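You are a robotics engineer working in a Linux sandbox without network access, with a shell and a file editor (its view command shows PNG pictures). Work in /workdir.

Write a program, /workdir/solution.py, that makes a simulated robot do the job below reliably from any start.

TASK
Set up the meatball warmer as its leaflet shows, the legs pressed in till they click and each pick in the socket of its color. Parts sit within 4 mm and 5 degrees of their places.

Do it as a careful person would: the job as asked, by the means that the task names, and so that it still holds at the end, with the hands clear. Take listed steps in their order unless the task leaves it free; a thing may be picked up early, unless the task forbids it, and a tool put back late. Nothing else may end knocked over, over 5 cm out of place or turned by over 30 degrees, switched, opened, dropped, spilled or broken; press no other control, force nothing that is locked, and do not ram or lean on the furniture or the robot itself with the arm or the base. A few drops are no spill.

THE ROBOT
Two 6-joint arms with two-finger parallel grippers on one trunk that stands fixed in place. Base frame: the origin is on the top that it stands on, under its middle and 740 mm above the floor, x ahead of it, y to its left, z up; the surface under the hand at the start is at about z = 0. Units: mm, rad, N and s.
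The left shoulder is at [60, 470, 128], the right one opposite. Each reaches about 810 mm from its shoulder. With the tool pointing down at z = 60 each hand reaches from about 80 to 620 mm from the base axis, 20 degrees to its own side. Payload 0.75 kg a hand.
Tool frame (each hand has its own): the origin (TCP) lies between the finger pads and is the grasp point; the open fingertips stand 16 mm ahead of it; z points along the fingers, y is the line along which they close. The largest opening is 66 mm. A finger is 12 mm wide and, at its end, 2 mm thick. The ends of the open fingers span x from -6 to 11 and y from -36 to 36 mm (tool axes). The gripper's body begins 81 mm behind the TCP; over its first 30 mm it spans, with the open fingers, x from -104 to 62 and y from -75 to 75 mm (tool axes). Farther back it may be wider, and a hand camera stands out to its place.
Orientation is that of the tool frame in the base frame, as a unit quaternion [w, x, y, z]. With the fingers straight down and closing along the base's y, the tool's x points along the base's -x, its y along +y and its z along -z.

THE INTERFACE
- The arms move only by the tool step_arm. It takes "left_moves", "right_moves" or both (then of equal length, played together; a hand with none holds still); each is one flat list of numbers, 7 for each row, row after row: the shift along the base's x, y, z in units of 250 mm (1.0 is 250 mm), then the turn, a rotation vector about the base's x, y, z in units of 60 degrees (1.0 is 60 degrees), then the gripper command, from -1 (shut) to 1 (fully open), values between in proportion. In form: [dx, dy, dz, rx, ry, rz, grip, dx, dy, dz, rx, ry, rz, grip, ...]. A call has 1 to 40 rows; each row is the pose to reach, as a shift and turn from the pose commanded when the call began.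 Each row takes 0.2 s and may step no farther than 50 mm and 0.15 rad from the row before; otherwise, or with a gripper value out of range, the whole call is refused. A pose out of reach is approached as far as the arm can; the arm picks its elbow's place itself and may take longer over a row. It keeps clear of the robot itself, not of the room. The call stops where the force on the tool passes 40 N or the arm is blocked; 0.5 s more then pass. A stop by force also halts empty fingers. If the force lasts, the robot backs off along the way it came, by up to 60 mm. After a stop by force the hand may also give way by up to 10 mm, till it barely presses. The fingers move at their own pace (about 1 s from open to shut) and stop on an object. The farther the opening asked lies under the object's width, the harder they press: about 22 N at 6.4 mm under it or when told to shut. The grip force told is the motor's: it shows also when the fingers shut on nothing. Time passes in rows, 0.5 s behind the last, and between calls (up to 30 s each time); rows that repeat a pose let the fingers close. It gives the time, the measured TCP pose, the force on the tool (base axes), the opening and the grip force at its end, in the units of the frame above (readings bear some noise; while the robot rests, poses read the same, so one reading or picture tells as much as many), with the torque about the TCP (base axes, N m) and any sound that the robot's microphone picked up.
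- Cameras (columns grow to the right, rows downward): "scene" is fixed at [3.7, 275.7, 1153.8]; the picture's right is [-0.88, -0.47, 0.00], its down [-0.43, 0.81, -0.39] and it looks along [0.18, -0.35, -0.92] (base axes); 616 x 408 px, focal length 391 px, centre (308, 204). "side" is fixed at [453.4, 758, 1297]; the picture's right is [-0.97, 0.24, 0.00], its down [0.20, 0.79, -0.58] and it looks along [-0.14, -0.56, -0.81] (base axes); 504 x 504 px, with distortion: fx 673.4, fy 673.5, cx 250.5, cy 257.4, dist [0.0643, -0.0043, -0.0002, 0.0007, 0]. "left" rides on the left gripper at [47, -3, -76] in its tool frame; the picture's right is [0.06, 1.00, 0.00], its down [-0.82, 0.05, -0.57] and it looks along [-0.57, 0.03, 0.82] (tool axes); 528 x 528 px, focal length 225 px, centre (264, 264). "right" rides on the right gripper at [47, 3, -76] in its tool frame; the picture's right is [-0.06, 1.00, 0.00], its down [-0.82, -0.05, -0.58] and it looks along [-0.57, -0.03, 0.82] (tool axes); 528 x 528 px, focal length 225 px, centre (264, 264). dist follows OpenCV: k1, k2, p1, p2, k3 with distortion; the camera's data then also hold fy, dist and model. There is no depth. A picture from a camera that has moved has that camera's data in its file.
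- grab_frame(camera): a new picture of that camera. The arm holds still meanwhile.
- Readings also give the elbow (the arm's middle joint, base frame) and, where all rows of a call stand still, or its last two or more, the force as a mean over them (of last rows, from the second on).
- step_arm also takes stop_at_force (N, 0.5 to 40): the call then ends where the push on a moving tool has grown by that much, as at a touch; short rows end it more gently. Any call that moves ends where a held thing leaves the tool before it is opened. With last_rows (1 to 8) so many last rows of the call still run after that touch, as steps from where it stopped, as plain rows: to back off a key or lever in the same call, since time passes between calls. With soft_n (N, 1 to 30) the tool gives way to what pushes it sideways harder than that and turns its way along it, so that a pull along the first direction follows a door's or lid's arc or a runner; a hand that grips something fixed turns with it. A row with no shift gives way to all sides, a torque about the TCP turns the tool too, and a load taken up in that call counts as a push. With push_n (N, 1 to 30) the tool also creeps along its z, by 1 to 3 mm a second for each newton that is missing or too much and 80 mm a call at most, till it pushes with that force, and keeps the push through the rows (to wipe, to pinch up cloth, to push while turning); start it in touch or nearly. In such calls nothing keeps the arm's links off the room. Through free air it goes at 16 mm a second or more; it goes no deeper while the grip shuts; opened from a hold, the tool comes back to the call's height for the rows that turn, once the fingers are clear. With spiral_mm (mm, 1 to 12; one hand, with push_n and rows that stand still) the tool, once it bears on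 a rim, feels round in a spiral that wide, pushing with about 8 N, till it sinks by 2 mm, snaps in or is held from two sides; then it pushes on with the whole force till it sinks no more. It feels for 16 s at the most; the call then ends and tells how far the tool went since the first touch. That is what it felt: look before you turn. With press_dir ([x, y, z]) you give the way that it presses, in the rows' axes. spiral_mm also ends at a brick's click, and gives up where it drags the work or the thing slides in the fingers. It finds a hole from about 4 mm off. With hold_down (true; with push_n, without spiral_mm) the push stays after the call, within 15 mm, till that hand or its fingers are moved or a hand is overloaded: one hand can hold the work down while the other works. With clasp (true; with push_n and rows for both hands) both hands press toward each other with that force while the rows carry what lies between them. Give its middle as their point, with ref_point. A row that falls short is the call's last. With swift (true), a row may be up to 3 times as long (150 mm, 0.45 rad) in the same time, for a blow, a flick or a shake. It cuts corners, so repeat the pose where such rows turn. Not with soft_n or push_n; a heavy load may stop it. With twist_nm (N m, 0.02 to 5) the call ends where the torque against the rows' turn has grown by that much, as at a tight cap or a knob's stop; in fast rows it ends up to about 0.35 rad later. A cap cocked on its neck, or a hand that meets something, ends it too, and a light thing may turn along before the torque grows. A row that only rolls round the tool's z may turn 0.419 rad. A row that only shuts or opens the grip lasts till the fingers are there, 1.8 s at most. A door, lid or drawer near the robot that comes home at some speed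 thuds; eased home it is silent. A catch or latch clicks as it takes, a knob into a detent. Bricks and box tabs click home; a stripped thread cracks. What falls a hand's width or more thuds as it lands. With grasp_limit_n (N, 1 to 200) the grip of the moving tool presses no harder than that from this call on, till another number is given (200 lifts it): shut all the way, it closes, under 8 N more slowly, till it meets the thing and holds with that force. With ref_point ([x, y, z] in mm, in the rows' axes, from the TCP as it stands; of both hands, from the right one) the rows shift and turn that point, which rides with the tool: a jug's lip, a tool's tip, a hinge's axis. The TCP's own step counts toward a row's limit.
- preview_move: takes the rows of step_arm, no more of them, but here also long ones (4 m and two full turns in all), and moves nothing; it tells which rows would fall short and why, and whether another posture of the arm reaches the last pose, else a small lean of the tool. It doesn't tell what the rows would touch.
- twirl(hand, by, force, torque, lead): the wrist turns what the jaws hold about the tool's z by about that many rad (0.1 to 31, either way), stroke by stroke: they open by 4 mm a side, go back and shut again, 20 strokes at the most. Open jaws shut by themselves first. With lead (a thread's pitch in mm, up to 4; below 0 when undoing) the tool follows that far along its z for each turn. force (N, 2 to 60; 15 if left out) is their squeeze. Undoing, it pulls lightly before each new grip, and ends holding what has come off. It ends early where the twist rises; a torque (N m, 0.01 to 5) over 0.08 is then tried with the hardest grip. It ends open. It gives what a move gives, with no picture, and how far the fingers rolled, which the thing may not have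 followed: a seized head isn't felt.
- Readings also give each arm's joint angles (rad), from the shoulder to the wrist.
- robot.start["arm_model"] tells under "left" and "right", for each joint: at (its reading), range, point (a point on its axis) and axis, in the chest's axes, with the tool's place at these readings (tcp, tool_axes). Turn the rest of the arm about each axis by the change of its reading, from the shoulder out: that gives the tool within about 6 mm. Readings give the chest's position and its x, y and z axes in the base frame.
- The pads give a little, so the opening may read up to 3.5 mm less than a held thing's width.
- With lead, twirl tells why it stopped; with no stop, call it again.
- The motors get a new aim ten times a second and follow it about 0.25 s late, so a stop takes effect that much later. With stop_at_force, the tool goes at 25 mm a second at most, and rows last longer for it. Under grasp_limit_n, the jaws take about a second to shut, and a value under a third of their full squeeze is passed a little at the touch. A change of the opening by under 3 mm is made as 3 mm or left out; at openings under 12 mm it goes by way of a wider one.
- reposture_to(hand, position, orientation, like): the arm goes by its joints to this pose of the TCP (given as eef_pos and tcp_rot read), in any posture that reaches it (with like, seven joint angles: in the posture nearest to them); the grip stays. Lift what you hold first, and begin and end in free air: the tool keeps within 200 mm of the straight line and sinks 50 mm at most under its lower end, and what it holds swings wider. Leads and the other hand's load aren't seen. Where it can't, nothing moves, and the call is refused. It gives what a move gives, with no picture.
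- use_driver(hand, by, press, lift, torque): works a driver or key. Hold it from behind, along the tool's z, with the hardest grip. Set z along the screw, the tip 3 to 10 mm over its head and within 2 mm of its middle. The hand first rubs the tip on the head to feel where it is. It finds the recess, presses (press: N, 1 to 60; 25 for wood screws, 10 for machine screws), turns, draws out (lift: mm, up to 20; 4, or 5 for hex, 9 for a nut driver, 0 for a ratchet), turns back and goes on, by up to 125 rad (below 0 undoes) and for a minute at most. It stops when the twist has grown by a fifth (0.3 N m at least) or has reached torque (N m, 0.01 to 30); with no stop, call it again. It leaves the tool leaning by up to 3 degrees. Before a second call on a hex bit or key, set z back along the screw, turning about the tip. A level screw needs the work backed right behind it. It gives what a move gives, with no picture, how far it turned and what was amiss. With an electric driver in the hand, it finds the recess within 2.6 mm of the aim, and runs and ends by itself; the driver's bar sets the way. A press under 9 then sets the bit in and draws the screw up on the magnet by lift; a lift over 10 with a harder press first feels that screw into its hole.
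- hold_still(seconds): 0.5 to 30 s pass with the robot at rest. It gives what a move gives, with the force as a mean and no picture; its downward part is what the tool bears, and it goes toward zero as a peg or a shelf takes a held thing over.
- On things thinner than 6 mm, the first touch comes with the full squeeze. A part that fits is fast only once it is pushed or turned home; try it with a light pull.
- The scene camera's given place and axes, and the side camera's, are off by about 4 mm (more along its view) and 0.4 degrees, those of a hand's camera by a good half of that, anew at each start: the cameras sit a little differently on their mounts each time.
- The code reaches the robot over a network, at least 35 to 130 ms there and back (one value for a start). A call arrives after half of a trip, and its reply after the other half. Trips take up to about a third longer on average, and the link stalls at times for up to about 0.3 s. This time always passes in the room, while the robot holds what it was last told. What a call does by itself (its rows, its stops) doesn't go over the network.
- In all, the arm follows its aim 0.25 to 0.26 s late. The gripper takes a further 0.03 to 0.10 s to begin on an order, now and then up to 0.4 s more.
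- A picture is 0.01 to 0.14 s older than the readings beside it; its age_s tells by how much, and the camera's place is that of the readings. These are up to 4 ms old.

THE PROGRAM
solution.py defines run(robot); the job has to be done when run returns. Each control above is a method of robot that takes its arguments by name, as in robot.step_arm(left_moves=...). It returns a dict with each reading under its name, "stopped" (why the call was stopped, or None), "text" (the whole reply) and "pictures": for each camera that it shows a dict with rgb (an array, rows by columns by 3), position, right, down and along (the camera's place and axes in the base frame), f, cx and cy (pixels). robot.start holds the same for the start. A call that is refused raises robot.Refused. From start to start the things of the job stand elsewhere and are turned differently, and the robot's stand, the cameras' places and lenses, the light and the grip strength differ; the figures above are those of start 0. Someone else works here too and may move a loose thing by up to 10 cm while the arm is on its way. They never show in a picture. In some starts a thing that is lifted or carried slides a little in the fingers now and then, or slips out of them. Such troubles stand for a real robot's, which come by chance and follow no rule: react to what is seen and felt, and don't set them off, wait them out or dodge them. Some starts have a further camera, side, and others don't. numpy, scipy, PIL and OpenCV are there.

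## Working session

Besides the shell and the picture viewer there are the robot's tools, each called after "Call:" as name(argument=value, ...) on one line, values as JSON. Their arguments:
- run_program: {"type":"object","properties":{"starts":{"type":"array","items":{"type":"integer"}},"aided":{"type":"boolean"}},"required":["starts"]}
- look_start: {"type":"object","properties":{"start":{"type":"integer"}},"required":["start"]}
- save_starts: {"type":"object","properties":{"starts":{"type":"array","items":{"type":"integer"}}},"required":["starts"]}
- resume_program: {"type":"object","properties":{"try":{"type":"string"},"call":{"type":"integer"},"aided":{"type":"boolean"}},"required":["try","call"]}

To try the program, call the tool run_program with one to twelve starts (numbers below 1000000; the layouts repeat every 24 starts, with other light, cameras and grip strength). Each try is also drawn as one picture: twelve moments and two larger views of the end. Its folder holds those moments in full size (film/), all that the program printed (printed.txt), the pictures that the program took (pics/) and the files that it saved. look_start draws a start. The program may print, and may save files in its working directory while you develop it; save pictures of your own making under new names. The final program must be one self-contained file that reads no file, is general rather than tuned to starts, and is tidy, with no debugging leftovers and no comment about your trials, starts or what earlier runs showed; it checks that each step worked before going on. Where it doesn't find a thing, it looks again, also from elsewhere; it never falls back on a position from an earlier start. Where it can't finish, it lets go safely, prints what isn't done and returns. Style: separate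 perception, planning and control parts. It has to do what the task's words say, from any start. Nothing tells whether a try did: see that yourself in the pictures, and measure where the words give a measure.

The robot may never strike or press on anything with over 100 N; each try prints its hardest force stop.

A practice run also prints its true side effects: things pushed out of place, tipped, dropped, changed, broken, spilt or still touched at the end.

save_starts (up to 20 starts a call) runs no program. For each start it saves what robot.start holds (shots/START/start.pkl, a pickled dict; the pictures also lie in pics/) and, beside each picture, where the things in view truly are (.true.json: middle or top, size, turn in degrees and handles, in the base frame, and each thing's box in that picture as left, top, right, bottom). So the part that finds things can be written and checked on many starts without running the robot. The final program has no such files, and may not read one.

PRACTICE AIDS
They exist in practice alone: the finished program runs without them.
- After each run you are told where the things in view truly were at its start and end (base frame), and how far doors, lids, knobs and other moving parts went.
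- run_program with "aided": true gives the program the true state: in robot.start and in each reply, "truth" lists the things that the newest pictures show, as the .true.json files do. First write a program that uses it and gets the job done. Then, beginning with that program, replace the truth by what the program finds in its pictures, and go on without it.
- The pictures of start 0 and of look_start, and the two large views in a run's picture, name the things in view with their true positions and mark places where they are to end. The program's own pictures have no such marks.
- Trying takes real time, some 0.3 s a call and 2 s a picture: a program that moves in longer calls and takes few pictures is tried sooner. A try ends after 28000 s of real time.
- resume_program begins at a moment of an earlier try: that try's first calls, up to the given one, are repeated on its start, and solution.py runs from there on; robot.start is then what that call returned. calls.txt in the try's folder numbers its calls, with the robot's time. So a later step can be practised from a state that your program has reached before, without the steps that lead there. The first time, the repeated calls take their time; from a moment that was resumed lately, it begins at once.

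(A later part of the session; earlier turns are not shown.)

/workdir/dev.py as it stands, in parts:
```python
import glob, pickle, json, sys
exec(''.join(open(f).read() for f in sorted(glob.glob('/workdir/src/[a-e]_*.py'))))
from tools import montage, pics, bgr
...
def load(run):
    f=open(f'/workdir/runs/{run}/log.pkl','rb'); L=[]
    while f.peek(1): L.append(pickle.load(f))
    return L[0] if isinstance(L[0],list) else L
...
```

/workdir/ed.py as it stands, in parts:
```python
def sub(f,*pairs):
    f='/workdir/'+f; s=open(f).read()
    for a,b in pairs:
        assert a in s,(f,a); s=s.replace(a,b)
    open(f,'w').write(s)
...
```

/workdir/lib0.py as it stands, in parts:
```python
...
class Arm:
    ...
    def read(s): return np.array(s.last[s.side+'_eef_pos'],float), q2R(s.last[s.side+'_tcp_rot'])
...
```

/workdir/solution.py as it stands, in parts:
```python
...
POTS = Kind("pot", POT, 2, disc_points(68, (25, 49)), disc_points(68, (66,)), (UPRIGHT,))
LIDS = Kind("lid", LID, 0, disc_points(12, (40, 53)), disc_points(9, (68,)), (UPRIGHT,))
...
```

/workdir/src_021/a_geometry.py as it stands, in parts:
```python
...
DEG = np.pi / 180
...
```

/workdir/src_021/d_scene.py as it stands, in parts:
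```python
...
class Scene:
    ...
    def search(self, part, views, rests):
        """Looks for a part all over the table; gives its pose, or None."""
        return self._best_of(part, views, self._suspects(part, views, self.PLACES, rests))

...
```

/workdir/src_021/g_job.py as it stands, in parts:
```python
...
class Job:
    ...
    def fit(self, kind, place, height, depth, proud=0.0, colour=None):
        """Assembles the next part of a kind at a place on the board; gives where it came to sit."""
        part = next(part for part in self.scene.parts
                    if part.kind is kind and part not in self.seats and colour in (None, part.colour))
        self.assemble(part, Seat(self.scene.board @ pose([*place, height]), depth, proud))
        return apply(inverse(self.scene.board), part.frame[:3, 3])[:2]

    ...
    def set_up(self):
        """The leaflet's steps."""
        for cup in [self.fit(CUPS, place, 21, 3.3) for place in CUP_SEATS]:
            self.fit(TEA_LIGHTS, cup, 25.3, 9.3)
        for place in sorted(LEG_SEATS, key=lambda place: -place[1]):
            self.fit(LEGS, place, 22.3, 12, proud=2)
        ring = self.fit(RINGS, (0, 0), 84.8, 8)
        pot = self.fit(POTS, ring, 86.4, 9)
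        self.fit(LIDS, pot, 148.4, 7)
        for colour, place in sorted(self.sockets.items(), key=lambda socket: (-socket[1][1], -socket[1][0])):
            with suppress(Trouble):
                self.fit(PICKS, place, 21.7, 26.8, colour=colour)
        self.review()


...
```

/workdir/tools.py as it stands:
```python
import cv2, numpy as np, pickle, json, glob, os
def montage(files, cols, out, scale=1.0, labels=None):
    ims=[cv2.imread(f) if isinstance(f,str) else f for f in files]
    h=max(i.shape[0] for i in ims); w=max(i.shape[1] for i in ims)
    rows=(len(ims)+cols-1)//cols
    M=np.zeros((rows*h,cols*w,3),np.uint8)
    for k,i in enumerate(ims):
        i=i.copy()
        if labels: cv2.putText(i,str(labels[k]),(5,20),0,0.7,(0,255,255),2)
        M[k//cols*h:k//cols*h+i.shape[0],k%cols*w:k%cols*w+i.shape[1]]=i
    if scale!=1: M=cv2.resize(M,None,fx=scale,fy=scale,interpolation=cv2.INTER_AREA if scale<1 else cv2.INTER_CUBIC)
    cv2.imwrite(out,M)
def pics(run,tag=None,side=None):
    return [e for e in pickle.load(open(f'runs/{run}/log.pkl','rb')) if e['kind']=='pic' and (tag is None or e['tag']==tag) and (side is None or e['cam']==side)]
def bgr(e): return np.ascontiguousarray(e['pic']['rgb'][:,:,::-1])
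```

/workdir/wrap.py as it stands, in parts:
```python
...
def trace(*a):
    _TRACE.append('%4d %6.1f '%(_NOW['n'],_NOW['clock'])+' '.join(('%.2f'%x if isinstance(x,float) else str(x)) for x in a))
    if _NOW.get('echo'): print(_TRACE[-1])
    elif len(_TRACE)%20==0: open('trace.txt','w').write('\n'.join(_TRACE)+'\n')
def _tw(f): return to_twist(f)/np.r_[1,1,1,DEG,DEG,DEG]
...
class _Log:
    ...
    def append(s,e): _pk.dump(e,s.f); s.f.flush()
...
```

Call:
run_program(starts=[1011,1013,1014,1015,1017,1018,1026,1028])

```text
start 1011: the program ran to its end; ended at 1453 s after 984 calls; force stops 0; side effects: none; picture: runs/021_start1011/film.png
truly, at the start (base frame, mm): candle cup middle [150.0, -305.0, 13.0], turned -107.0 degrees; tea light middle [373.0, -434.0, 21.0], turned 93.0 degrees; candle cup middle [298.0, -438.0, 17.0], turned 93.0 degrees; tea light middle [460.0, -455.0, 21.0], turned 61.0 degrees; pot ring middle [233.0, 402.0, 12.0], turned -19.0 degrees; small pot middle [411.0, 291.0, 45.0], turned -88.0 degrees; pot lid middle [295.0, 186.0, 31.0], turned 92.0 degrees; green pick middle [257.0, -322.0, 16.0], turned -101.0 degrees; white pick middle [297.0, -320.0, 16.0], turned -101.0 degrees; red pick middle [337.0, -318.0, 16.0], turned -101.0 degrees; orange pick middle [377.0, -316.0, 16.0], turned -101.0 degrees; blue pick middle [417.0, -314.0, 16.0], turned -101.0 degrees; yellow pick middle [457.0, -312.0, 16.0], turned -101.0 degrees; leg middle [199.0, -257.0, 46.0], turned 93.0 degrees; leg middle [202.0, -312.0, 46.0], turned 93.0 degrees; leg middle [204.0, -367.0, 46.0], turned 93.0 degrees
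truly, at the end (base frame, mm): candle cup middle [341.0, -22.0, 28.0], turned 165.0 degrees; tea light middle [340.0, -77.0, 36.0], turned 149.0 degrees; candle cup middle [341.0, -77.0, 28.0], turned 139.0 degrees; tea light middle [341.0, -22.0, 36.0], turned 157.0 degrees; pot ring middle [331.0, -43.0, 90.0], turned 30.0 degrees; small pot middle [335.0, -49.0, 122.0], turned -179.0 degrees; pot lid middle [335.0, -50.0, 170.0], turned 134.0 degrees; green pick middle [392.0, 65.0, 83.0], turned 92.0 degrees; white pick middle [387.0, -167.0, 83.0], turned -90.0 degrees; red pick middle [280.0, 63.0, 84.0], turned 90.0 degrees; orange pick middle [333.0, -167.0, 83.0], turned -90.0 degrees; blue pick middle [279.0, -166.0, 84.0], turned -90.0 degrees; yellow pick middle [335.0, 64.0, 84.0], turned 90.0 degrees; leg middle [301.0, 7.0, 58.0], turned 142.0 degrees; leg middle [301.0, -107.0, 58.0], turned 97.0 degrees; leg middle [400.0, -50.0, 58.0], turned 59.0 degrees
Trying again, as the pot has been moved.
The warmer is set up.

start 1013: the program ran to its end; ended at 1447 s after 996 calls; force stops 0; side effects: none; picture: runs/021_start1013/film.png
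truly, at the start (base frame, mm): candle cup middle [141.0, -361.0, 7.0], turned -178.0 degrees; tea light middle [384.0, -440.0, 21.0], turned 90.0 degrees; candle cup middle [301.0, -478.0, 17.0], turned -53.0 degrees; tea light middle [462.0, -462.0, 21.0], turned -60.0 degrees; pot ring middle [235.0, 363.0, 15.0], turned 12.0 degrees; small pot middle [414.0, 375.0, 45.0], turned 84.0 degrees; pot lid middle [298.0, 202.0, 31.0], turned 90.0 degrees; green pick middle [274.0, -322.0, 16.0], turned -101.0 degrees; white pick middle [314.0, -322.0, 16.0], turned -101.0 degrees; red pick middle [354.0, -322.0, 16.0], turned -101.0 degrees; orange pick middle [394.0, -322.0, 16.0], turned -101.0 degrees; blue pick middle [434.0, -322.0, 16.0], turned -101.0 degrees; yellow pick middle [474.0, -322.0, 16.0], turned -101.0 degrees; leg middle [219.0, -255.0, 46.0], turned 90.0 degrees; leg middle [219.0, -310.0, 46.0], turned 90.0 degrees; leg middle [219.0, -365.0, 46.0], turned 90.0 degrees
truly, at the end (base frame, mm): candle cup middle [343.0, -76.0, 28.0], turned 167.0 degrees; tea light middle [342.0, -21.0, 36.0], turned 142.0 degrees; candle cup middle [342.0, -22.0, 28.0], turned 60.0 degrees; tea light middle [343.0, -77.0, 36.0], turned 4.0 degrees; pot ring middle [341.0, -49.0, 90.0], turned -90.0 degrees; small pot middle [334.0, -48.0, 122.0], turned 1.0 degrees; pot lid middle [333.0, -48.0, 170.0], turned 150.0 degrees; green pick middle [389.0, 68.0, 83.0], turned 93.0 degrees; white pick middle [390.0, -165.0, 84.0], turned -90.0 degrees; red pick middle [281.0, 64.0, 83.0], turned 91.0 degrees; orange pick middle [335.0, -162.0, 83.0], turned -91.0 degrees; blue pick middle [277.0, -166.0, 83.0], turned -89.0 degrees; yellow pick middle [332.0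, 67.0, 83.0], turned 90.0 degrees; leg middle [301.0, -107.0, 58.0], turned 96.0 degrees; leg middle [301.0, 7.0, 58.0], turned 138.0 degrees; leg middle [400.0, -50.0, 58.0], turned 98.0 degrees
The warmer is set up.

start 1014: the program ran to its end; ended at 1438 s after 957 calls; force stops 0; side effects: none; picture: runs/021_start1014/film.png
truly, at the start (base frame, mm): candle cup middle [128.0, -359.0, 7.0], turned 95.0 degrees; tea light middle [384.0, -440.0, 21.0], turned 90.0 degrees; candle cup middle [309.0, -440.0, 17.0], turned 90.0 degrees; tea light middle [481.0, -435.0, 21.0], turned -142.0 degrees; pot ring middle [229.0, 375.0, 15.0], turned 164.0 degrees; small pot middle [418.0, 306.0, 45.0], turned -88.0 degrees; pot lid middle [301.0, 203.0, 31.0], turned 92.0 degrees; green pick middle [274.0, -323.0, 16.0], turned -101.0 degrees; white pick middle [314.0, -323.0, 16.0], turned -101.0 degrees; red pick middle [354.0, -323.0, 16.0], turned -101.0 degrees; orange pick middle [394.0, -323.0, 16.0], turned -101.0 degrees; blue pick middle [434.0, -323.0, 16.0], turned -101.0 degrees; yellow pick middle [474.0, -323.0, 16.0], turned -101.0 degrees; leg middle [219.0, -255.0, 46.0], turned 90.0 degrees; leg middle [219.0, -310.0, 46.0], turned 90.0 degrees; leg middle [219.0, -365.0, 46.0], turned 90.0 degrees
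truly, at the end (base frame, mm): candle cup middle [343.0, -77.0, 28.0], turned 121.0 degrees; tea light middle [343.0, -23.0, 36.0], turned 142.0 degrees; candle cup middle [342.0, -24.0, 28.0], turned -164.0 degrees; tea light middle [342.0, -77.0, 36.0], turned -69.0 degrees; pot ring middle [330.0, -57.0, 90.0], turned 150.0 degrees; small pot middle [334.0, -49.0, 122.0], turned -178.0 degrees; pot lid middle [335.0, -49.0, 170.0], turned 136.0 degrees; green pick middle [391.0, 66.0, 84.0], turned 90.0 degrees; white pick middle [392.0, -165.0, 83.0], turned -91.0 degrees; red pick middle [281.0, 67.0, 83.0], turned 90.0 degrees; orange pick middle [334.0, -162.0, 83.0], turned -91.0 degrees; blue pick middle [281.0, -163.0, 83.0], turned -91.0 degrees; yellow pick middle [334.0, 63.0, 83.0], turned 90.0 degrees; leg middle [400.0, -50.0, 58.0], turned 78.0 degrees; leg middle [301.0, 7.0, 58.0], turned 136.0 degrees; leg middle [301.0, -107.0, 58.0], turned 119.0 degrees
The warmer is set up.

start 1015: the program ran to its end; ended at 1545 s after 1019 calls; force stops 0; side effects: none; picture: runs/021_start1015/film.png
truly, at the start (base frame, mm): candle cup middle [129.0, -340.0, 7.0], turned 2.0 degrees; tea light middle [394.0, -487.0, 18.0], turned -170.0 degrees; candle cup middle [321.0, -478.0, 17.0], turned 100.0 degrees; tea light middle [487.0, -454.0, 21.0], turned 128.0 degrees; pot ring middle [233.0, 364.0, 15.0], turned -172.0 degrees; small pot middle [415.0, 280.0, 45.0], turned -89.0 degrees; pot lid middle [296.0, 179.0, 31.0], turned 91.0 degrees; green pick middle [274.0, -323.0, 16.0], turned -100.0 degrees; white pick middle [314.0, -323.0, 16.0], turned -100.0 degrees; red pick middle [354.0, -323.0, 16.0], turned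 -100.0 degrees; orange pick middle [394.0, -323.0, 16.0], turned -100.0 degrees; blue pick middle [434.0, -323.0, 16.0], turned -100.0 degrees; yellow pick middle [474.0, -323.0, 16.0], turned -100.0 degrees; leg middle [219.0, -255.0, 46.0], turned 90.0 degrees; leg middle [219.0, -310.0, 46.0], turned 90.0 degrees; leg middle [219.0, -365.0, 46.0], turned 90.0 degrees
truly, at the end (base frame, mm): candle cup middle [342.0, -76.0, 28.0], turned 10.0 degrees; tea light middle [342.0, -76.0, 36.0], turned -67.0 degrees; candle cup middle [342.0, -24.0, 28.0], turned -152.0 degrees; tea light middle [341.0, -24.0, 36.0], turned -177.0 degrees; pot ring middle [343.0, -51.0, 90.0], turned -90.0 degrees; small pot middle [336.0, -52.0, 122.0], turned 180.0 degrees; pot lid middle [337.0, -52.0, 170.0], turned 156.0 degrees; green pick middle [390.0, 63.0, 84.0], turned 90.0 degrees; white pick middle [389.0, -163.0, 84.0], turned -91.0 degrees; red pick middle [280.0, 67.0, 84.0], turned 90.0 degrees; orange pick middle [334.0, -168.0, 83.0], turned -90.0 degrees; blue pick middle [279.0, -167.0, 83.0], turned -90.0 degrees; yellow pick middle [334.0, 64.0, 84.0], turned 89.0 degrees; leg middle [301.0, 7.0, 58.0], turned 140.0 degrees; leg middle [400.0, -50.0, 58.0], turned 78.0 degrees; leg middle [301.0, -107.0, 58.0], turned 116.0 degrees
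Trying again, as the lid has been moved.
The warmer is set up.

start 1017: the program ran to its end; ended at 1483 s after 1041 calls; force stops 0; side effects: none; picture: runs/021_start1017/film.png
truly, at the start (base frame, mm): candle cup middle [213.0, -486.0, 15.0], turned -163.0 degrees; tea light middle [384.0, -440.0, 21.0], turned 90.0 degrees; candle cup middle [309.0, -440.0, 17.0], turned 90.0 degrees; tea light middle [456.0, -440.0, 21.0], turned 90.0 degrees; pot ring middle [252.0, 383.0, 14.0], turned -80.0 degrees; small pot middle [434.0, 280.0, 45.0], turned -90.0 degrees; pot lid middle [314.0, 180.0, 31.0], turned 90.0 degrees; green pick middle [274.0, -323.0, 16.0], turned -103.0 degrees; white pick middle [314.0, -323.0, 16.0], turned -103.0 degrees; red pick middle [354.0, -323.0, 16.0], turned -103.0 degrees; orange pick middle [394.0, -323.0, 16.0], turned -103.0 degrees; blue pick middle [434.0, -323.0, 16.0], turned -103.0 degrees; yellow pick middle [474.0, -323.0, 16.0], turned -103.0 degrees; leg middle [219.0, -255.0, 46.0], turned 90.0 degrees; leg middle [219.0, -310.0, 46.0], turned 90.0 degrees; leg middle [219.0, -365.0, 46.0], turned 90.0 degrees
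truly, at the end (base frame, mm): candle cup middle [342.0, -76.0, 28.0], turned 47.0 degrees; tea light middle [343.0, -76.0, 36.0], turned 147.0 degrees; candle cup middle [342.0, -22.0, 28.0], turned -165.0 degrees; tea light middle [342.0, -21.0, 36.0], turned 139.0 degrees; pot ring middle [330.0, -57.0, 90.0], turned 150.0 degrees; small pot middle [334.0, -50.0, 122.0], turned 180.0 degrees; pot lid middle [334.0, -49.0, 170.0], turned 160.0 degrees; green pick middle [391.0, 66.0, 84.0], turned 92.0 degrees; white pick middle [388.0, -163.0, 84.0], turned -90.0 degrees; red pick middle [281.0, 67.0, 83.0], turned 90.0 degrees; orange pick middle [332.0, -167.0, 83.0], turned -90.0 degrees; blue pick middle [278.0, -162.0, 83.0], turned -90.0 degrees; yellow pick middle [335.0, 62.0, 83.0], turned 90.0 degrees; leg middle [301.0, 7.0, 58.0], turned 137.0 degrees; leg middle [301.0, -107.0, 58.0], turned 104.0 degrees; leg middle [400.0, -50.0, 58.0], turned 105.0 degrees
The warmer is set up.

start 1018: the program ran to its end; ended at 1369 s after 952 calls; force stops 0; side effects: none; picture: runs/021_start1018/film.png
truly, at the start (base frame, mm): candle cup middle [141.0, -317.0, 7.0], turned -138.0 degrees; tea light middle [384.0, -440.0, 21.0], turned 90.0 degrees; candle cup middle [309.0, -440.0, 17.0], turned 90.0 degrees; tea light middle [479.0, -439.0, 21.0], turned 21.0 degrees; pot ring middle [256.0, 369.0, 15.0], turned -159.0 degrees; small pot middle [434.0, 280.0, 45.0], turned -90.0 degrees; pot lid middle [314.0, 180.0, 31.0], turned 90.0 degrees; green pick middle [274.0, -322.0, 16.0], turned -101.0 degrees; white pick middle [314.0, -322.0, 16.0], turned -101.0 degrees; red pick middle [354.0, -322.0, 16.0], turned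 -101.0 degrees; orange pick middle [394.0, -322.0, 16.0], turned -101.0 degrees; blue pick middle [434.0, -322.0, 16.0], turned -101.0 degrees; yellow pick middle [474.0, -322.0, 16.0], turned -101.0 degrees; leg middle [219.0, -255.0, 46.0], turned 90.0 degrees; leg middle [219.0, -310.0, 46.0], turned 90.0 degrees; leg middle [219.0, -365.0, 46.0], turned 90.0 degrees
truly, at the end (base frame, mm): candle cup middle [342.0, -22.0, 28.0], turned -49.0 degrees; tea light middle [341.0, -75.0, 36.0], turned 144.0 degrees; candle cup middle [341.0, -76.0, 28.0], turned 145.0 degrees; tea light middle [342.0, -21.0, 36.0], turned 79.0 degrees; pot ring middle [341.0, -49.0, 90.0], turned -90.0 degrees; small pot middle [334.0, -50.0, 122.0], turned 179.0 degrees; pot lid middle [335.0, -50.0, 170.0], turned 157.0 degrees; green pick middle [387.0, 64.0, 83.0], turned 88.0 degrees; white pick middle [387.0, -165.0, 84.0], turned -90.0 degrees; red pick middle [278.0, 63.0, 83.0], turned 91.0 degrees; orange pick middle [335.0, -166.0, 84.0], turned -91.0 degrees; blue pick middle [278.0, -162.0, 83.0], turned -90.0 degrees; yellow pick middle [334.0, 64.0, 84.0], turned 90.0 degrees; leg middle [301.0, -107.0, 58.0], turned 91.0 degrees; leg middle [301.0, 7.0, 58.0], turned 125.0 degrees; leg middle [400.0, -50.0, 58.0], turned 103.0 degrees
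The warmer is set up.

start 1026: the program ran to its end; ended at 1482 s after 978 calls; force stops 0; side effects: none; picture: runs/021_start1026/film.png
truly, at the start (base frame, mm): candle cup middle [206.0, -452.0, 17.0], turned 102.0 degrees; tea light middle [384.0, -440.0, 21.0], turned 90.0 degrees; candle cup middle [309.0, -440.0, 17.0], turned 90.0 degrees; tea light middle [454.0, -431.0, 21.0], turned -86.0 degrees; pot ring middle [116.0, 279.0, 11.0], turned 74.0 degrees; small pot middle [410.0, 357.0, 45.0], turned -10.0 degrees; pot lid middle [295.0, 199.0, 31.0], turned -150.0 degrees; green pick middle [274.0, -322.0, 16.0], turned -104.0 degrees; white pick middle [314.0, -322.0, 16.0], turned -104.0 degrees; red pick middle [354.0, -322.0, 16.0], turned -104.0 degrees; orange pick middle [394.0, -322.0, 16.0], turned -104.0 degrees; blue pick middle [434.0, -322.0, 16.0], turned -104.0 degrees; yellow pick middle [474.0, -322.0, 16.0], turned -104.0 degrees; leg middle [219.0, -255.0, 46.0], turned 90.0 degrees; leg middle [219.0, -310.0, 46.0], turned 90.0 degrees; leg middle [219.0, -365.0, 46.0], turned 90.0 degrees
truly, at the end (base frame, mm): candle cup middle [342.0, -22.0, 28.0], turned -156.0 degrees; tea light middle [342.0, -76.0, 36.0], turned 167.0 degrees; candle cup middle [342.0, -76.0, 28.0], turned 137.0 degrees; tea light middle [342.0, -21.0, 36.0], turned -13.0 degrees; pot ring middle [330.0, -56.0, 90.0], turned 150.0 degrees; small pot middle [334.0, -49.0, 122.0], turned 1.0 degrees; pot lid middle [335.0, -48.0, 170.0], turned -93.0 degrees; green pick middle [392.0, 64.0, 83.0], turned 89.0 degrees; white pick middle [391.0, -165.0, 84.0], turned -91.0 degrees; red pick middle [281.0, 63.0, 83.0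], turned 90.0 degrees; orange pick middle [336.0, -167.0, 83.0], turned -90.0 degrees; blue pick middle [279.0, -166.0, 84.0], turned -90.0 degrees; yellow pick middle [334.0, 68.0, 83.0], turned 89.0 degrees; leg middle [301.0, 7.0, 58.0], turned 107.0 degrees; leg middle [301.0, -107.0, 58.0], turned 102.0 degrees; leg middle [400.0, -50.0, 58.0], turned 90.0 degrees
Trying again, as the candle cup has been moved.
The warmer is set up.

start 1028: the program ran to its end; ended at 1469 s after 997 calls; force stops 0; side effects: none; picture: runs/021_start1028/film.png
truly, at the start (base frame, mm): candle cup middle [139.0, -346.0, 7.0], turned 139.0 degrees; tea light middle [384.0, -440.0, 21.0], turned 90.0 degrees; candle cup middle [309.0, -440.0, 17.0], turned 90.0 degrees; tea light middle [441.0, -461.0, 21.0], turned 109.0 degrees; pot ring middle [216.0, 370.0, 15.0], turned -173.0 degrees; small pot middle [425.0, 369.0, 45.0], turned 73.0 degrees; pot lid middle [308.0, 182.0, 31.0], turned 92.0 degrees; green pick middle [274.0, -322.0, 16.0], turned -102.0 degrees; white pick middle [314.0, -322.0, 16.0], turned -102.0 degrees; red pick middle [354.0, -322.0, 16.0], turned -102.0 degrees; orange pick middle [394.0, -322.0, 16.0], turned -102.0 degrees; blue pick middle [434.0, -322.0, 16.0], turned -102.0 degrees; yellow pick middle [474.0, -322.0, 16.0], turned -102.0 degrees; leg middle [219.0, -255.0, 46.0], turned 90.0 degrees; leg middle [219.0, -310.0, 46.0], turned 90.0 degrees; leg middle [219.0, -365.0, 46.0], turned 90.0 degrees
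truly, at the end (base frame, mm): candle cup middle [342.0, -24.0, 28.0], turned -135.0 degrees; tea light middle [342.0, -76.0, 36.0], turned 162.0 degrees; candle cup middle [343.0, -76.0, 28.0], turned 147.0 degrees; tea light middle [342.0, -24.0, 36.0], turned -163.0 degrees; pot ring middle [330.0, -44.0, 90.0], turned 30.0 degrees; small pot middle [335.0, -50.0, 122.0], turned 1.0 degrees; pot lid middle [335.0, -51.0, 170.0], turned 135.0 degrees; green pick middle [387.0, 65.0, 84.0], turned 90.0 degrees; white pick middle [387.0, -166.0, 83.0], turned -90.0 degrees; red pick middle [279.0, 68.0, 83.0], turned 93.0 degrees; orange pick middle [334.0, -166.0, 84.0], turned -90.0 degrees; blue pick middle [278.0, -163.0, 84.0], turned -90.0 degrees; yellow pick middle [334.0, 68.0, 83.0], turned 90.0 degrees; leg middle [301.0, -107.0, 58.0], turned 97.0 degrees; leg middle [301.0, 7.0, 58.0], turned 92.0 degrees; leg middle [400.0, -50.0, 58.0], turned 102.0 degrees
Trying again, as the lid has been moved.
The warmer is set up.
```

```bash
cd /workdir && cat > tmp/stack.py <<'E'
import sys,re; sys.path.insert(0,'/workdir')
from dev import *
for run in sys.argv[1:]:
  for f in sorted(glob.glob(f'runs/{run}_start*/log.pkl')):
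    L=load(f.split('/')[1]); last={}; legs=None
    for name,kw,r in L:
        T=r.get('truth') or []
        for t in T:
            if t['name'] in('small pot','pot lid','pot ring'): last[t['name']]=t
    tr=open(f.replace('log.pkl','trace.txt')).read().split('\n'); out=[]
    y0=0 if abs(last['small pot']['centre'][1])<20 else -50
    for nm,key in (('pot ring','pot ring'),('pot','small pot'),('lid','pot lid')):
        k=[i for i,l in enumerate(tr) if re.search(f'DONE {nm} \\d',l)][0]
        loc=[l for l in tr[:k] if 'LOCATED' in l][-1]; low=[l for l in tr[:k] if ' lower ' in l][-1]; hom=[l for l in tr[:k] if ' home_in ' in l][-1]
        g=lambda l:np.array(re.search(r'\[(.*?)\]',l).group(1).split(),float)[:2]
        c=np.array(last[key]['centre'][:2])-[334,y0]
        if nm=='pot ring': a=(last[key]['yaw']+90)*DEG; c=c-8*np.array([np.cos(a),np.sin(a)])
        out.append('%s low(%4.1f %4.1f) seen(%4.1f %4.1f) true(%4.1f %4.1f)'%(nm[-4:],*g(low),*g(loc),*c))
    print(f.split('/')[1][9:],' | '.join(out))
E
python3 tmp/stack.py 016 018
```

```text
123 ring low( 0.0 -1.1) seen( 0.7 -0.2) true( 1.0  0.1) | pot low( 0.8 -1.0) seen( 0.9 -0.6) true( 1.0  0.0) | lid low( 0.6  0.3) seen( 1.7 -0.0) true( 1.0  0.0)
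126 ring low(-0.7  0.3) seen(-0.6 -0.3) true(-1.0 -0.1) | pot low(-0.5  0.0) seen(-0.4 -1.0) true( 0.0 -1.0) | lid low( 0.4  0.2) seen(-0.0 -0.7) true( 0.0 -1.0)
127 ring low(-0.6 -0.7) seen( 0.3  0.6) true( 0.0  1.0) | pot low(-0.2 -1.0) seen( 0.3  0.3) true( 0.0  0.0) | lid low( 0.8 -0.8) seen( 1.1 -0.5) true( 1.0  0.0)
129 ring low( 0.5 -0.1) seen(-0.5 -0.3) true( 0.0 -0.1) | pot low( 0.7 -0.1) seen( 0.2  0.3) true( 0.0  0.0) | lid low( 0.6 -1.4) seen( 1.0 -0.7) true( 1.0  0.0)
134 ring low(-0.8 -0.6) seen(-0.9  0.0) true(-0.0 -50.9) | pot low(-0.2 -0.2) seen(-0.0 -0.6) true( 0.0 -52.0) | lid low( 0.2 -0.6) seen( 0.3 -1.4) true( 1.0 -52.0)
141 ring low(-1.7 -0.2) seen(-0.4  0.1) true( 0.0 -0.1) | pot low(-0.1  1.0) seen( 0.5  0.5) true( 1.0  1.0) | lid low( 0.3 -0.6) seen( 1.3 -0.2) true( 2.0  0.0)
142 ring low( 0.3 -0.6) seen( 0.4 -0.2) true( 1.0  0.1) | pot low(-0.2  0.6) seen(-0.3  0.8) true( 0.0  1.0) | lid low( 1.0  0.1) seen( 0.3  0.6) true( 0.0  1.0)
143 ring low(-0.5  0.1) seen( 0.1 -0.2) true( 0.0  0.0) | pot low(-0.5  0.3) seen(-0.5 -0.2) true( 0.0  0.0) | lid low(-0.2  0.2) seen(-0.7 -0.6) true(-1.0 -1.0)
145 ring low(-0.7 -0.7) seen(-0.2  0.7) true( 0.0 -0.1) | pot low( 0.8 -1.0) seen( 0.8 -0.9) true( 1.0 -1.0) | lid low( 0.4 -0.5) seen( 1.5 -1.6) true( 2.0 -1.0)
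146 ring low(-0.1  0.1) seen( 0.4 -0.8) true( 1.0 -0.9) | pot low( 1.0 -0.3) seen( 1.7 -1.9) true( 1.0 -1.0) | lid low( 0.1 -0.6) seen( 1.7 -2.6) true( 2.0 -2.0)
148 ring low( 0.4 -0.8) seen(-0.2 -0.4) true( 0.0  0.0) | pot low( 0.6 -1.2) seen( 1.1 -1.0) true( 1.0 -1.0) | lid low( 0.5 -0.7) seen( 1.7 -1.3) true( 1.0 -1.0)
157 ring low( 0.2 -0.2) seen(-0.2 -0.1) true( 0.0  0.0) | pot low(-0.0 -0.3) seen(-1.0 -0.5) true(-1.0  0.0) | lid low( 0.0  0.4) seen(-1.0 -0.3) true(-1.0  0.0)
160 ring low(-0.0 -0.2) seen(-0.3  0.6) true(-0.0  1.1) | pot low(-0.0 -0.5) seen(-0.2  1.0) true( 0.0  1.0) | lid low( 0.2 -0.3) seen( 0.4  0.8) true( 1.0  1.0)
162 ring low( 0.2  0.3) seen( 0.0  0.7) true( 0.0  0.9) | pot low( 0.3  0.1) seen( 0.9  0.6) true( 1.0  1.0) | lid low( 1.4 -0.2) seen( 1.0  0.4) true( 1.0  0.0)
163 ring low(-0.3  0.3) seen(-0.9  0.1) true(-1.0 -0.1) | pot low(-0.4  0.4) seen(-1.8  0.8) true(-1.0  0.0) | lid low( 0.4 -1.6) seen(-1.3 -1.8) true(-1.0 -1.0)
164 ring low(-0.8 -0.0) seen( 0.1  0.7) true(-0.0  1.1) | pot low( 0.3 -0.1) seen( 0.6  0.9) true( 0.0  1.0) | lid low(-0.5  0.6) seen(-0.1  1.5) true(-1.0  1.0)
```

```bash
cd /workdir && python3 - <<'E'
from ed import *
sub('src/g_job.py',('''        pot = self.fit(POTS, ring, 86.4, 9)
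        self.fit(LIDS, pot, 148.4, 7)
''','''        # Aiming halfway back to the middle keeps the offsets in the stack from adding up.
        pot = self.fit(POTS, ring / 2, 86.4, 9)
        self.fit(LIDS, pot / 2, 148.4, 7)
'''))
E
python3 build.py && awk 'length>120' solution.py; cp -r src src_022; md5sum solution.py
```

```text
1996 lines
7e1023640fe9f6597e8ec4ff116bd76e  solution.py
```

Call:
run_program(starts=[2023,2030,2031,2032,2035,2037,2038,2039])

```text
start 2023: the program ran to its end; ended at 1460 s after 988 calls; force stops 0; side effects: none; picture: runs/022_start2023/film.png
truly, at the start (base frame, mm): candle cup middle [129.0, -340.0, 7.0], turned 2.0 degrees; tea light middle [394.0, -487.0, 18.0], turned -170.0 degrees; candle cup middle [321.0, -478.0, 17.0], turned 100.0 degrees; tea light middle [487.0, -454.0, 21.0], turned 128.0 degrees; pot ring middle [233.0, 364.0, 15.0], turned -172.0 degrees; small pot middle [415.0, 280.0, 45.0], turned -89.0 degrees; pot lid middle [296.0, 179.0, 31.0], turned 91.0 degrees; green pick middle [274.0, -322.0, 16.0], turned -100.0 degrees; white pick middle [314.0, -322.0, 16.0], turned -100.0 degrees; red pick middle [354.0, -322.0, 16.0], turned -100.0 degrees; orange pick middle [394.0, -322.0, 16.0], turned -100.0 degrees; blue pick middle [434.0, -322.0, 16.0], turned -100.0 degrees; yellow pick middle [474.0, -322.0, 16.0], turned -100.0 degrees; leg middle [219.0, -255.0, 46.0], turned 90.0 degrees; leg middle [219.0, -310.0, 46.0], turned 90.0 degrees; leg middle [219.0, -365.0, 46.0], turned 90.0 degrees
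truly, at the end (base frame, mm): candle cup middle [343.0, -76.0, 28.0], turned -28.0 degrees; tea light middle [343.0, -76.0, 36.0], turned -61.0 degrees; candle cup middle [343.0, -22.0, 28.0], turned -148.0 degrees; tea light middle [342.0, -22.0, 36.0], turned -173.0 degrees; pot ring middle [342.0, -50.0, 90.0], turned -90.0 degrees; small pot middle [335.0, -50.0, 122.0], turned -179.0 degrees; pot lid middle [335.0, -51.0, 170.0], turned 163.0 degrees; green pick middle [389.0, 66.0, 84.0], turned 90.0 degrees; white pick middle [386.0, -165.0, 83.0], turned -90.0 degrees; red pick middle [280.0, 64.0, 84.0], turned 89.0 degrees; orange pick middle [335.0, -167.0, 84.0], turned -91.0 degrees; blue pick middle [278.0, -168.0, 83.0], turned -91.0 degrees; yellow pick middle [336.0, 67.0, 83.0], turned 90.0 degrees; leg middle [400.0, -50.0, 58.0], turned 70.0 degrees; leg middle [301.0, -107.0, 58.0], turned 105.0 degrees; leg middle [301.0, 7.0, 58.0], turned 164.0 degrees
Trying again, as the fingers missed the candle cup.
The warmer is set up.

start 2030: the program ran to its end; ended at 1646 s after 1086 calls; force stops 2, the hardest at 40 N; side effects: none; picture: runs/022_start2030/film.png
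truly, at the start (base frame, mm): candle cup middle [188.0, -524.0, 17.0], turned -151.0 degrees; tea light middle [373.0, -523.0, 21.0], turned -95.0 degrees; candle cup middle [302.0, -532.0, 16.0], turned 91.0 degrees; tea light middle [430.0, -527.0, 21.0], turned 171.0 degrees; pot ring middle [209.0, 287.0, 15.0], turned 15.0 degrees; small pot middle [393.0, 276.0, 45.0], turned -76.0 degrees; pot lid middle [301.0, 150.0, 31.0], turned 104.0 degrees; green pick middle [268.0, -370.0, 16.0], turned -105.0 degrees; white pick middle [308.0, -370.0, 16.0], turned -105.0 degrees; red pick middle [348.0, -371.0, 16.0], turned -105.0 degrees; orange pick middle [388.0, -372.0, 16.0], turned -105.0 degrees; blue pick middle [428.0, -373.0, 16.0], turned -105.0 degrees; yellow pick middle [468.0, -373.0, 16.0], turned -105.0 degrees; leg middle [214.0, -301.0, 46.0], turned 89.0 degrees; leg middle [213.0, -356.0, 46.0], turned 89.0 degrees; leg middle [212.0, -411.0, 46.0], turned 89.0 degrees
truly, at the end (base frame, mm): candle cup middle [342.0, -72.0, 28.0], turned -15.0 degrees; tea light middle [342.0, -125.0, 36.0], turned -30.0 degrees; candle cup middle [342.0, -126.0, 28.0], turned -148.0 degrees; tea light middle [343.0, -71.0, 36.0], turned -122.0 degrees; pot ring middle [330.0, -92.0, 90.0], turned 30.0 degrees; small pot middle [334.0, -100.0, 122.0], turned 180.0 degrees; pot lid middle [334.0, -100.0, 170.0], turned 148.0 degrees; green pick middle [392.0, 15.0, 83.0], turned 89.0 degrees; white pick middle [391.0, -214.0, 84.0], turned -90.0 degrees; red pick middle [281.0, 13.0, 83.0], turned 90.0 degrees; orange pick middle [336.0, -214.0, 83.0], turned -91.0 degrees; blue pick middle [281.0, -216.0, 84.0], turned -90.0 degrees; yellow pick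 middle [335.0, 12.0, 83.0], turned 90.0 degrees; leg middle [301.0, -43.0, 58.0], turned 91.0 degrees; leg middle [400.0, -100.0, 58.0], turned 79.0 degrees; leg middle [301.0, -157.0, 58.0], turned -124.0 degrees
Trying again, as the right arm was stopped (stopped in row 4 (right hand): the force on the tool passed its limit at 40 N (the readings are from after the stop); the commanded pose is now the measured one).
Trying again, as the right arm was stopped (stopped in row 4 (right hand): the force on the tool passed its limit at 40 N (the readings are from after the stop); the commanded pose is now the measured one).
The warmer is set up.

start 2031: the program ran to its end; ended at 1127 s after 923 calls; force stops 0; side effects: none; picture: runs/022_start2031/film.png
truly, at the start (base frame, mm): candle cup middle [135.0, -274.0, 7.0], turned 41.0 degrees; tea light middle [402.0, -486.0, 18.0], turned 85.0 degrees; candle cup middle [327.0, -454.0, 17.0], turned -63.0 degrees; tea light middle [473.0, -463.0, 21.0], turned 20.0 degrees; pot ring middle [180.0, 339.0, 13.0], turned 1.0 degrees; small pot middle [419.0, 272.0, 45.0], turned -89.0 degrees; pot lid middle [300.0, 170.0, 31.0], turned 91.0 degrees; green pick middle [274.0, -323.0, 16.0], turned -100.0 degrees; white pick middle [314.0, -323.0, 16.0], turned -100.0 degrees; red pick middle [354.0, -323.0, 16.0], turned -100.0 degrees; orange pick middle [394.0, -323.0, 16.0], turned -100.0 degrees; blue pick middle [434.0, -323.0, 16.0], turned -100.0 degrees; yellow pick middle [474.0, -323.0, 16.0], turned -100.0 degrees; leg middle [219.0, -255.0, 46.0], turned 90.0 degrees; leg middle [219.0, -310.0, 46.0], turned 90.0 degrees; leg middle [219.0, -365.0, 46.0], turned 90.0 degrees
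truly, at the end (base frame, mm): candle cup middle [342.0, -23.0, 28.0], turned 27.0 degrees; tea light middle [342.0, -22.0, 36.0], turned -177.0 degrees; candle cup middle [342.0, -76.0, 28.0], turned -10.0 degrees; tea light middle [473.0, -463.0, 21.0], turned 20.0 degrees; pot ring middle [180.0, 339.0, 13.0], turned 1.0 degrees; small pot middle [419.0, 272.0, 45.0], turned -89.0 degrees; pot lid middle [300.0, 170.0, 31.0], turned 91.0 degrees; green pick middle [274.0, -322.0, 16.0], turned -100.0 degrees; white pick middle [314.0, -322.0, 16.0], turned -100.0 degrees; red pick middle [354.0, -322.0, 16.0], turned -100.0 degrees; orange pick middle [394.0, -322.0, 16.0], turned -100.0 degrees; blue pick middle [434.0, -322.0, 16.0], turned -100.0 degrees; yellow pick middle [474.0, -322.0, 16.0], turned -100.0 degrees; leg middle [219.0, -255.0, 46.0], turned 90.0 degrees; leg middle [219.0, -310.0, 46.0], turned 90.0 degrees; leg middle [219.0, -365.0, 46.0], turned 90.0 degrees
Trying again, as the tea light is nowhere to be seen.
Trying again, as the tea light is nowhere to be seen.
Trying again, as the tea light is nowhere to be seen.
Trying again, as the tea light is nowhere to be seen.
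Trying again, as the tea light is nowhere to be seen.
Trying again, as the tea light is nowhere to be seen.
Trying again, as the tea light is nowhere to be seen.
Trying again, as the tea light is nowhere to be seen.
Trying again, as the tea light is nowhere to be seen.
Stopping, as the tea light does not get into its place.
Not done, as not in place: pot, lid, pot ring, tea light, tea light, leg, leg, leg, red pick, orange pick, yellow pick, green pick, blue pick, white pick.

start 2032: the program ran to its end; ended at 1438 s after 983 calls; force stops 0; side effects: none; picture: runs/022_start2032/film.png
truly, at the start (base frame, mm): candle cup middle [134.0, -300.0, 7.0], turned -63.0 degrees; tea light middle [384.0, -440.0, 21.0], turned 90.0 degrees; candle cup middle [309.0, -440.0, 17.0], turned 90.0 degrees; tea light middle [448.0, -447.0, 21.0], turned 129.0 degrees; pot ring middle [271.0, 392.0, 13.0], turned -16.0 degrees; small pot middle [423.0, 278.0, 45.0], turned -92.0 degrees; pot lid middle [300.0, 181.0, 31.0], turned 88.0 degrees; green pick middle [274.0, -322.0, 16.0], turned -101.0 degrees; white pick middle [314.0, -322.0, 16.0], turned -101.0 degrees; red pick middle [354.0, -322.0, 16.0], turned -101.0 degrees; orange pick middle [394.0, -322.0, 16.0], turned -101.0 degrees; blue pick middle [434.0, -322.0, 16.0], turned -101.0 degrees; yellow pick middle [474.0, -322.0, 16.0], turned -101.0 degrees; leg middle [219.0, -255.0, 46.0], turned 90.0 degrees; leg middle [219.0, -310.0, 46.0], turned 90.0 degrees; leg middle [219.0, -365.0, 46.0], turned 90.0 degrees
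truly, at the end (base frame, mm): candle cup middle [342.0, -23.0, 28.0], turned -106.0 degrees; tea light middle [341.0, -23.0, 36.0], turned -178.0 degrees; candle cup middle [342.0, -76.0, 28.0], turned 136.0 degrees; tea light middle [341.0, -76.0, 36.0], turned -161.0 degrees; pot ring middle [330.0, -42.0, 90.0], turned 30.0 degrees; small pot middle [335.0, -49.0, 122.0], turned 180.0 degrees; pot lid middle [335.0, -48.0, 170.0], turned 148.0 degrees; green pick middle [386.0, 65.0, 83.0], turned 89.0 degrees; white pick middle [390.0, -167.0, 83.0], turned -90.0 degrees; red pick middle [281.0, 67.0, 83.0], turned 90.0 degrees; orange pick middle [337.0, -165.0, 83.0], turned -91.0 degrees; blue pick middle [280.0, -166.0, 84.0], turned -91.0 degrees; yellow pick middle [335.0, 67.0, 84.0], turned 90.0 degrees; leg middle [301.0, 7.0, 58.0], turned 139.0 degrees; leg middle [400.0, -50.0, 58.0], turned 92.0 degrees; leg middle [301.0, -107.0, 58.0], turned 117.0 degrees
Trying again, as the candle cup has been moved.
The warmer is set up.

start 2035: the program ran to its end; ended at 1697 s after 727 calls; force stops 0; side effects: none; picture: runs/022_start2035/film.png
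truly, at the start (base frame, mm): candle cup middle [241.0, -440.0, 14.0], turned -114.0 degrees; tea light middle [384.0, -390.0, 21.0], turned 90.0 degrees; candle cup middle [309.0, -390.0, 17.0], turned 90.0 degrees; tea light middle [447.0, -427.0, 21.0], turned -88.0 degrees; pot ring middle [245.0, 425.0, 15.0], turned 146.0 degrees; small pot middle [442.0, 416.0, 45.0], turned -122.0 degrees; pot lid middle [303.0, 235.0, 31.0], turned 88.0 degrees; green pick middle [274.0, -272.0, 16.0], turned -102.0 degrees; white pick middle [314.0, -272.0, 16.0], turned -102.0 degrees; red pick middle [354.0, -272.0, 16.0], turned -102.0 degrees; orange pick middle [394.0, -272.0, 16.0], turned -102.0 degrees; blue pick middle [434.0, -272.0, 16.0], turned -102.0 degrees; yellow pick middle [474.0, -272.0, 16.0], turned -102.0 degrees; leg middle [219.0, -205.0, 46.0], turned 90.0 degrees; leg middle [219.0, -260.0, 46.0], turned 90.0 degrees; leg middle [219.0, -315.0, 46.0], turned 90.0 degrees
truly, at the end (base frame, mm): candle cup middle [342.0, -26.0, 28.0], turned 73.0 degrees; tea light middle [342.0, -25.0, 36.0], turned 133.0 degrees; candle cup middle [342.0, 28.0, 28.0], turned 117.0 degrees; tea light middle [342.0, 29.0, 36.0], turned -25.0 degrees; pot ring middle [245.0, 425.0, 15.0], turned 146.0 degrees; small pot middle [442.0, 416.0, 45.0], turned -122.0 degrees; pot lid middle [303.0, 235.0, 31.0], turned 88.0 degrees; green pick middle [274.0, -273.0, 16.0], turned -88.0 degrees; white pick middle [314.0, -273.0, 16.0], turned -88.0 degrees; red pick middle [354.0, -272.0, 16.0], turned -88.0 degrees; orange pick middle [394.0, -272.0, 16.0], turned -88.0 degrees; blue pick middle [434.0, -272.0, 16.0], turned -88.0 degrees; yellow pick middle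 [474.0, -272.0, 16.0], turned -88.0 degrees; leg middle [400.0, 0.0, 58.0], turned 95.0 degrees; leg middle [302.0, -407.0, 17.0], turned -79.0 degrees; leg middle [301.0, 57.0, 58.0], turned 47.0 degrees
Trying again, as the right arm was stopped (stopped in row 7 (right hand): the held thing left the tool; the commanded pose is now the measured one).
Trying again, as the leg is not seen clearly.
Trying again, as the leg is not seen clearly.
Trying again, as the leg has been moved.
Trying again, as no grasp takes the leg to its place.
Trying again, as the leg is not seen clearly.
Trying again, as the leg is not seen clearly.
Trying again, as the leg is not seen clearly.
Trying again, as the leg is not seen clearly.
Stopping, as the leg does not get into its place.
Not done, as not in place: pot, lid, pot ring, leg, red pick, orange pick, yellow pick, green pick, blue pick, white pick.

start 2037: the program ran to its end; ended at 1693 s after 1140 calls; force stops 0; side effects: none; picture: runs/022_start2037/film.png
truly, at the start (base frame, mm): candle cup middle [171.0, -232.0, 13.0], turned 2.0 degrees; tea light middle [375.0, -474.0, 21.0], turned -169.0 degrees; candle cup middle [309.0, -485.0, 15.0], turned -77.0 degrees; tea light middle [487.0, -447.0, 21.0], turned 64.0 degrees; pot ring middle [158.0, 307.0, 13.0], turned 0.0 degrees; small pot middle [387.0, 366.0, 45.0], turned -35.0 degrees; pot lid middle [300.0, 183.0, 31.0], turned 89.0 degrees; green pick middle [274.0, -322.0, 16.0], turned -104.0 degrees; white pick middle [314.0, -322.0, 16.0], turned -104.0 degrees; red pick middle [354.0, -322.0, 16.0], turned -104.0 degrees; orange pick middle [394.0, -322.0, 16.0], turned -104.0 degrees; blue pick middle [434.0, -322.0, 16.0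], turned -104.0 degrees; yellow pick middle [474.0, -322.0, 16.0], turned -104.0 degrees; leg middle [219.0, -255.0, 46.0], turned 90.0 degrees; leg middle [219.0, -310.0, 46.0], turned 90.0 degrees; leg middle [219.0, -365.0, 46.0], turned 90.0 degrees
truly, at the end (base frame, mm): candle cup middle [342.0, -76.0, 28.0], turned 81.0 degrees; tea light middle [342.0, -75.0, 36.0], turned -114.0 degrees; candle cup middle [343.0, -22.0, 28.0], turned 124.0 degrees; tea light middle [342.0, -22.0, 36.0], turned 118.0 degrees; pot ring middle [330.0, -57.0, 90.0], turned 150.0 degrees; small pot middle [334.0, -50.0, 122.0], turned 1.0 degrees; pot lid middle [334.0, -51.0, 170.0], turned 165.0 degrees; green pick middle [391.0, 68.0, 83.0], turned 89.0 degrees; white pick middle [387.0, -166.0, 84.0], turned -90.0 degrees; red pick middle [280.0, 63.0, 83.0], turned 90.0 degrees; orange pick middle [336.0, -167.0, 83.0], turned -91.0 degrees; blue pick middle [280.0, -167.0, 83.0], turned -90.0 degrees; yellow pick middle [334.0, 62.0, 83.0], turned 90.0 degrees; leg middle [301.0, -107.0, 58.0], turned 99.0 degrees; leg middle [400.0, -50.0, 58.0], turned 95.0 degrees; leg middle [301.0, 7.0, 58.0], turned 116.0 degrees
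The warmer is set up.

start 2038: the program ran to its end; ended at 1448 s after 972 calls; force stops 0; side effects: none; picture: runs/022_start2038/film.png
truly, at the start (base frame, mm): candle cup middle [138.0, -311.0, 7.0], turned 106.0 degrees; tea light middle [384.0, -451.0, 21.0], turned 93.0 degrees; candle cup middle [309.0, -440.0, 17.0], turned 90.0 degrees; tea light middle [476.0, -441.0, 21.0], turned -55.0 degrees; pot ring middle [135.0, 203.0, 11.0], turned -88.0 degrees; small pot middle [319.0, 388.0, 43.0], turned -17.0 degrees; pot lid middle [304.0, 178.0, 31.0], turned 89.0 degrees; green pick middle [274.0, -322.0, 16.0], turned -101.0 degrees; white pick middle [314.0, -322.0, 16.0], turned -101.0 degrees; red pick middle [354.0, -322.0, 16.0], turned -101.0 degrees; orange pick middle [394.0, -322.0, 16.0], turned -101.0 degrees; blue pick middle [434.0, -322.0, 16.0], turned -101.0 degrees; yellow pick middle [474.0, -322.0, 16.0], turned -101.0 degrees; leg middle [219.0, -255.0, 46.0], turned 90.0 degrees; leg middle [219.0, -310.0, 46.0], turned 90.0 degrees; leg middle [219.0, -365.0, 46.0], turned 90.0 degrees
truly, at the end (base frame, mm): candle cup middle [342.0, -23.0, 28.0], turned -166.0 degrees; tea light middle [343.0, -77.0, 36.0], turned 150.0 degrees; candle cup middle [343.0, -77.0, 28.0], turned 136.0 degrees; tea light middle [342.0, -22.0, 36.0], turned 7.0 degrees; pot ring middle [330.0, -43.0, 90.0], turned 30.0 degrees; small pot middle [334.0, -50.0, 122.0], turned 1.0 degrees; pot lid middle [335.0, -51.0, 170.0], turned 151.0 degrees; green pick middle [388.0, 68.0, 83.0], turned 89.0 degrees; white pick middle [391.0, -165.0, 84.0], turned -90.0 degrees; red pick middle [279.0, 68.0, 83.0], turned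 90.0 degrees; orange pick middle [336.0, -166.0, 84.0], turned -91.0 degrees; blue pick middle [279.0, -166.0, 84.0], turned -90.0 degrees; yellow pick middle [336.0, 65.0, 84.0], turned 90.0 degrees; leg middle [301.0, 7.0, 58.0], turned 133.0 degrees; leg middle [301.0, -107.0, 58.0], turned 100.0 degrees; leg middle [400.0, -50.0, 58.0], turned 97.0 degrees
Trying again, as the candle cup has been moved.
The warmer is set up.

start 2039: the program ran to its end; ended at 1411 s after 979 calls; force stops 0; side effects: none; picture: runs/022_start2039/film.png
truly, at the start (base frame, mm): candle cup middle [249.0, -459.0, 17.0], turned 4.0 degrees; tea light middle [369.0, -460.0, 21.0], turned -112.0 degrees; candle cup middle [309.0, -440.0, 17.0], turned 90.0 degrees; tea light middle [479.0, -486.0, 18.0], turned 29.0 degrees; pot ring middle [262.0, 329.0, 15.0], turned -91.0 degrees; small pot middle [445.0, 383.0, 45.0], turned -20.0 degrees; pot lid middle [308.0, 200.0, 31.0], turned 89.0 degrees; green pick middle [274.0, -322.0, 16.0], turned -104.0 degrees; white pick middle [314.0, -322.0, 16.0], turned -104.0 degrees; red pick middle [354.0, -322.0, 16.0], turned -104.0 degrees; orange pick middle [394.0, -322.0, 16.0], turned -104.0 degrees; blue pick middle [434.0, -322.0, 16.0], turned -104.0 degrees; yellow pick middle [474.0, -322.0, 16.0], turned -104.0 degrees; leg middle [219.0, -255.0, 46.0], turned 90.0 degrees; leg middle [219.0, -310.0, 46.0], turned 90.0 degrees; leg middle [219.0, -365.0, 46.0], turned 90.0 degrees
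truly, at the end (base frame, mm): candle cup middle [342.0, -23.0, 28.0], turned 108.0 degrees; tea light middle [343.0, -75.0, 36.0], turned -52.0 degrees; candle cup middle [343.0, -76.0, 28.0], turned 146.0 degrees; tea light middle [342.0, -23.0, 36.0], turned 116.0 degrees; pot ring middle [330.0, -57.0, 90.0], turned 150.0 degrees; small pot middle [334.0, -51.0, 122.0], turned 0.0 degrees; pot lid middle [334.0, -51.0, 170.0], turned 149.0 degrees; green pick middle [390.0, 63.0, 83.0], turned 90.0 degrees; white pick middle [388.0, -163.0, 84.0], turned -88.0 degrees; red pick middle [279.0, 64.0, 84.0], turned 93.0 degrees; orange pick middle [336.0, -163.0, 83.0], turned -91.0 degrees; blue pick middle [278.0, -165.0, 84.0], turned -90.0 degrees; yellow pick middle [337.0, 66.0, 83.0], turned 90.0 degrees; leg middle [301.0, -107.0, 58.0], turned 92.0 degrees; leg middle [400.0, -50.0, 58.0], turned 93.0 degrees; leg middle [301.0, 7.0, 58.0], turned 121.0 degrees
The warmer is set up.
```

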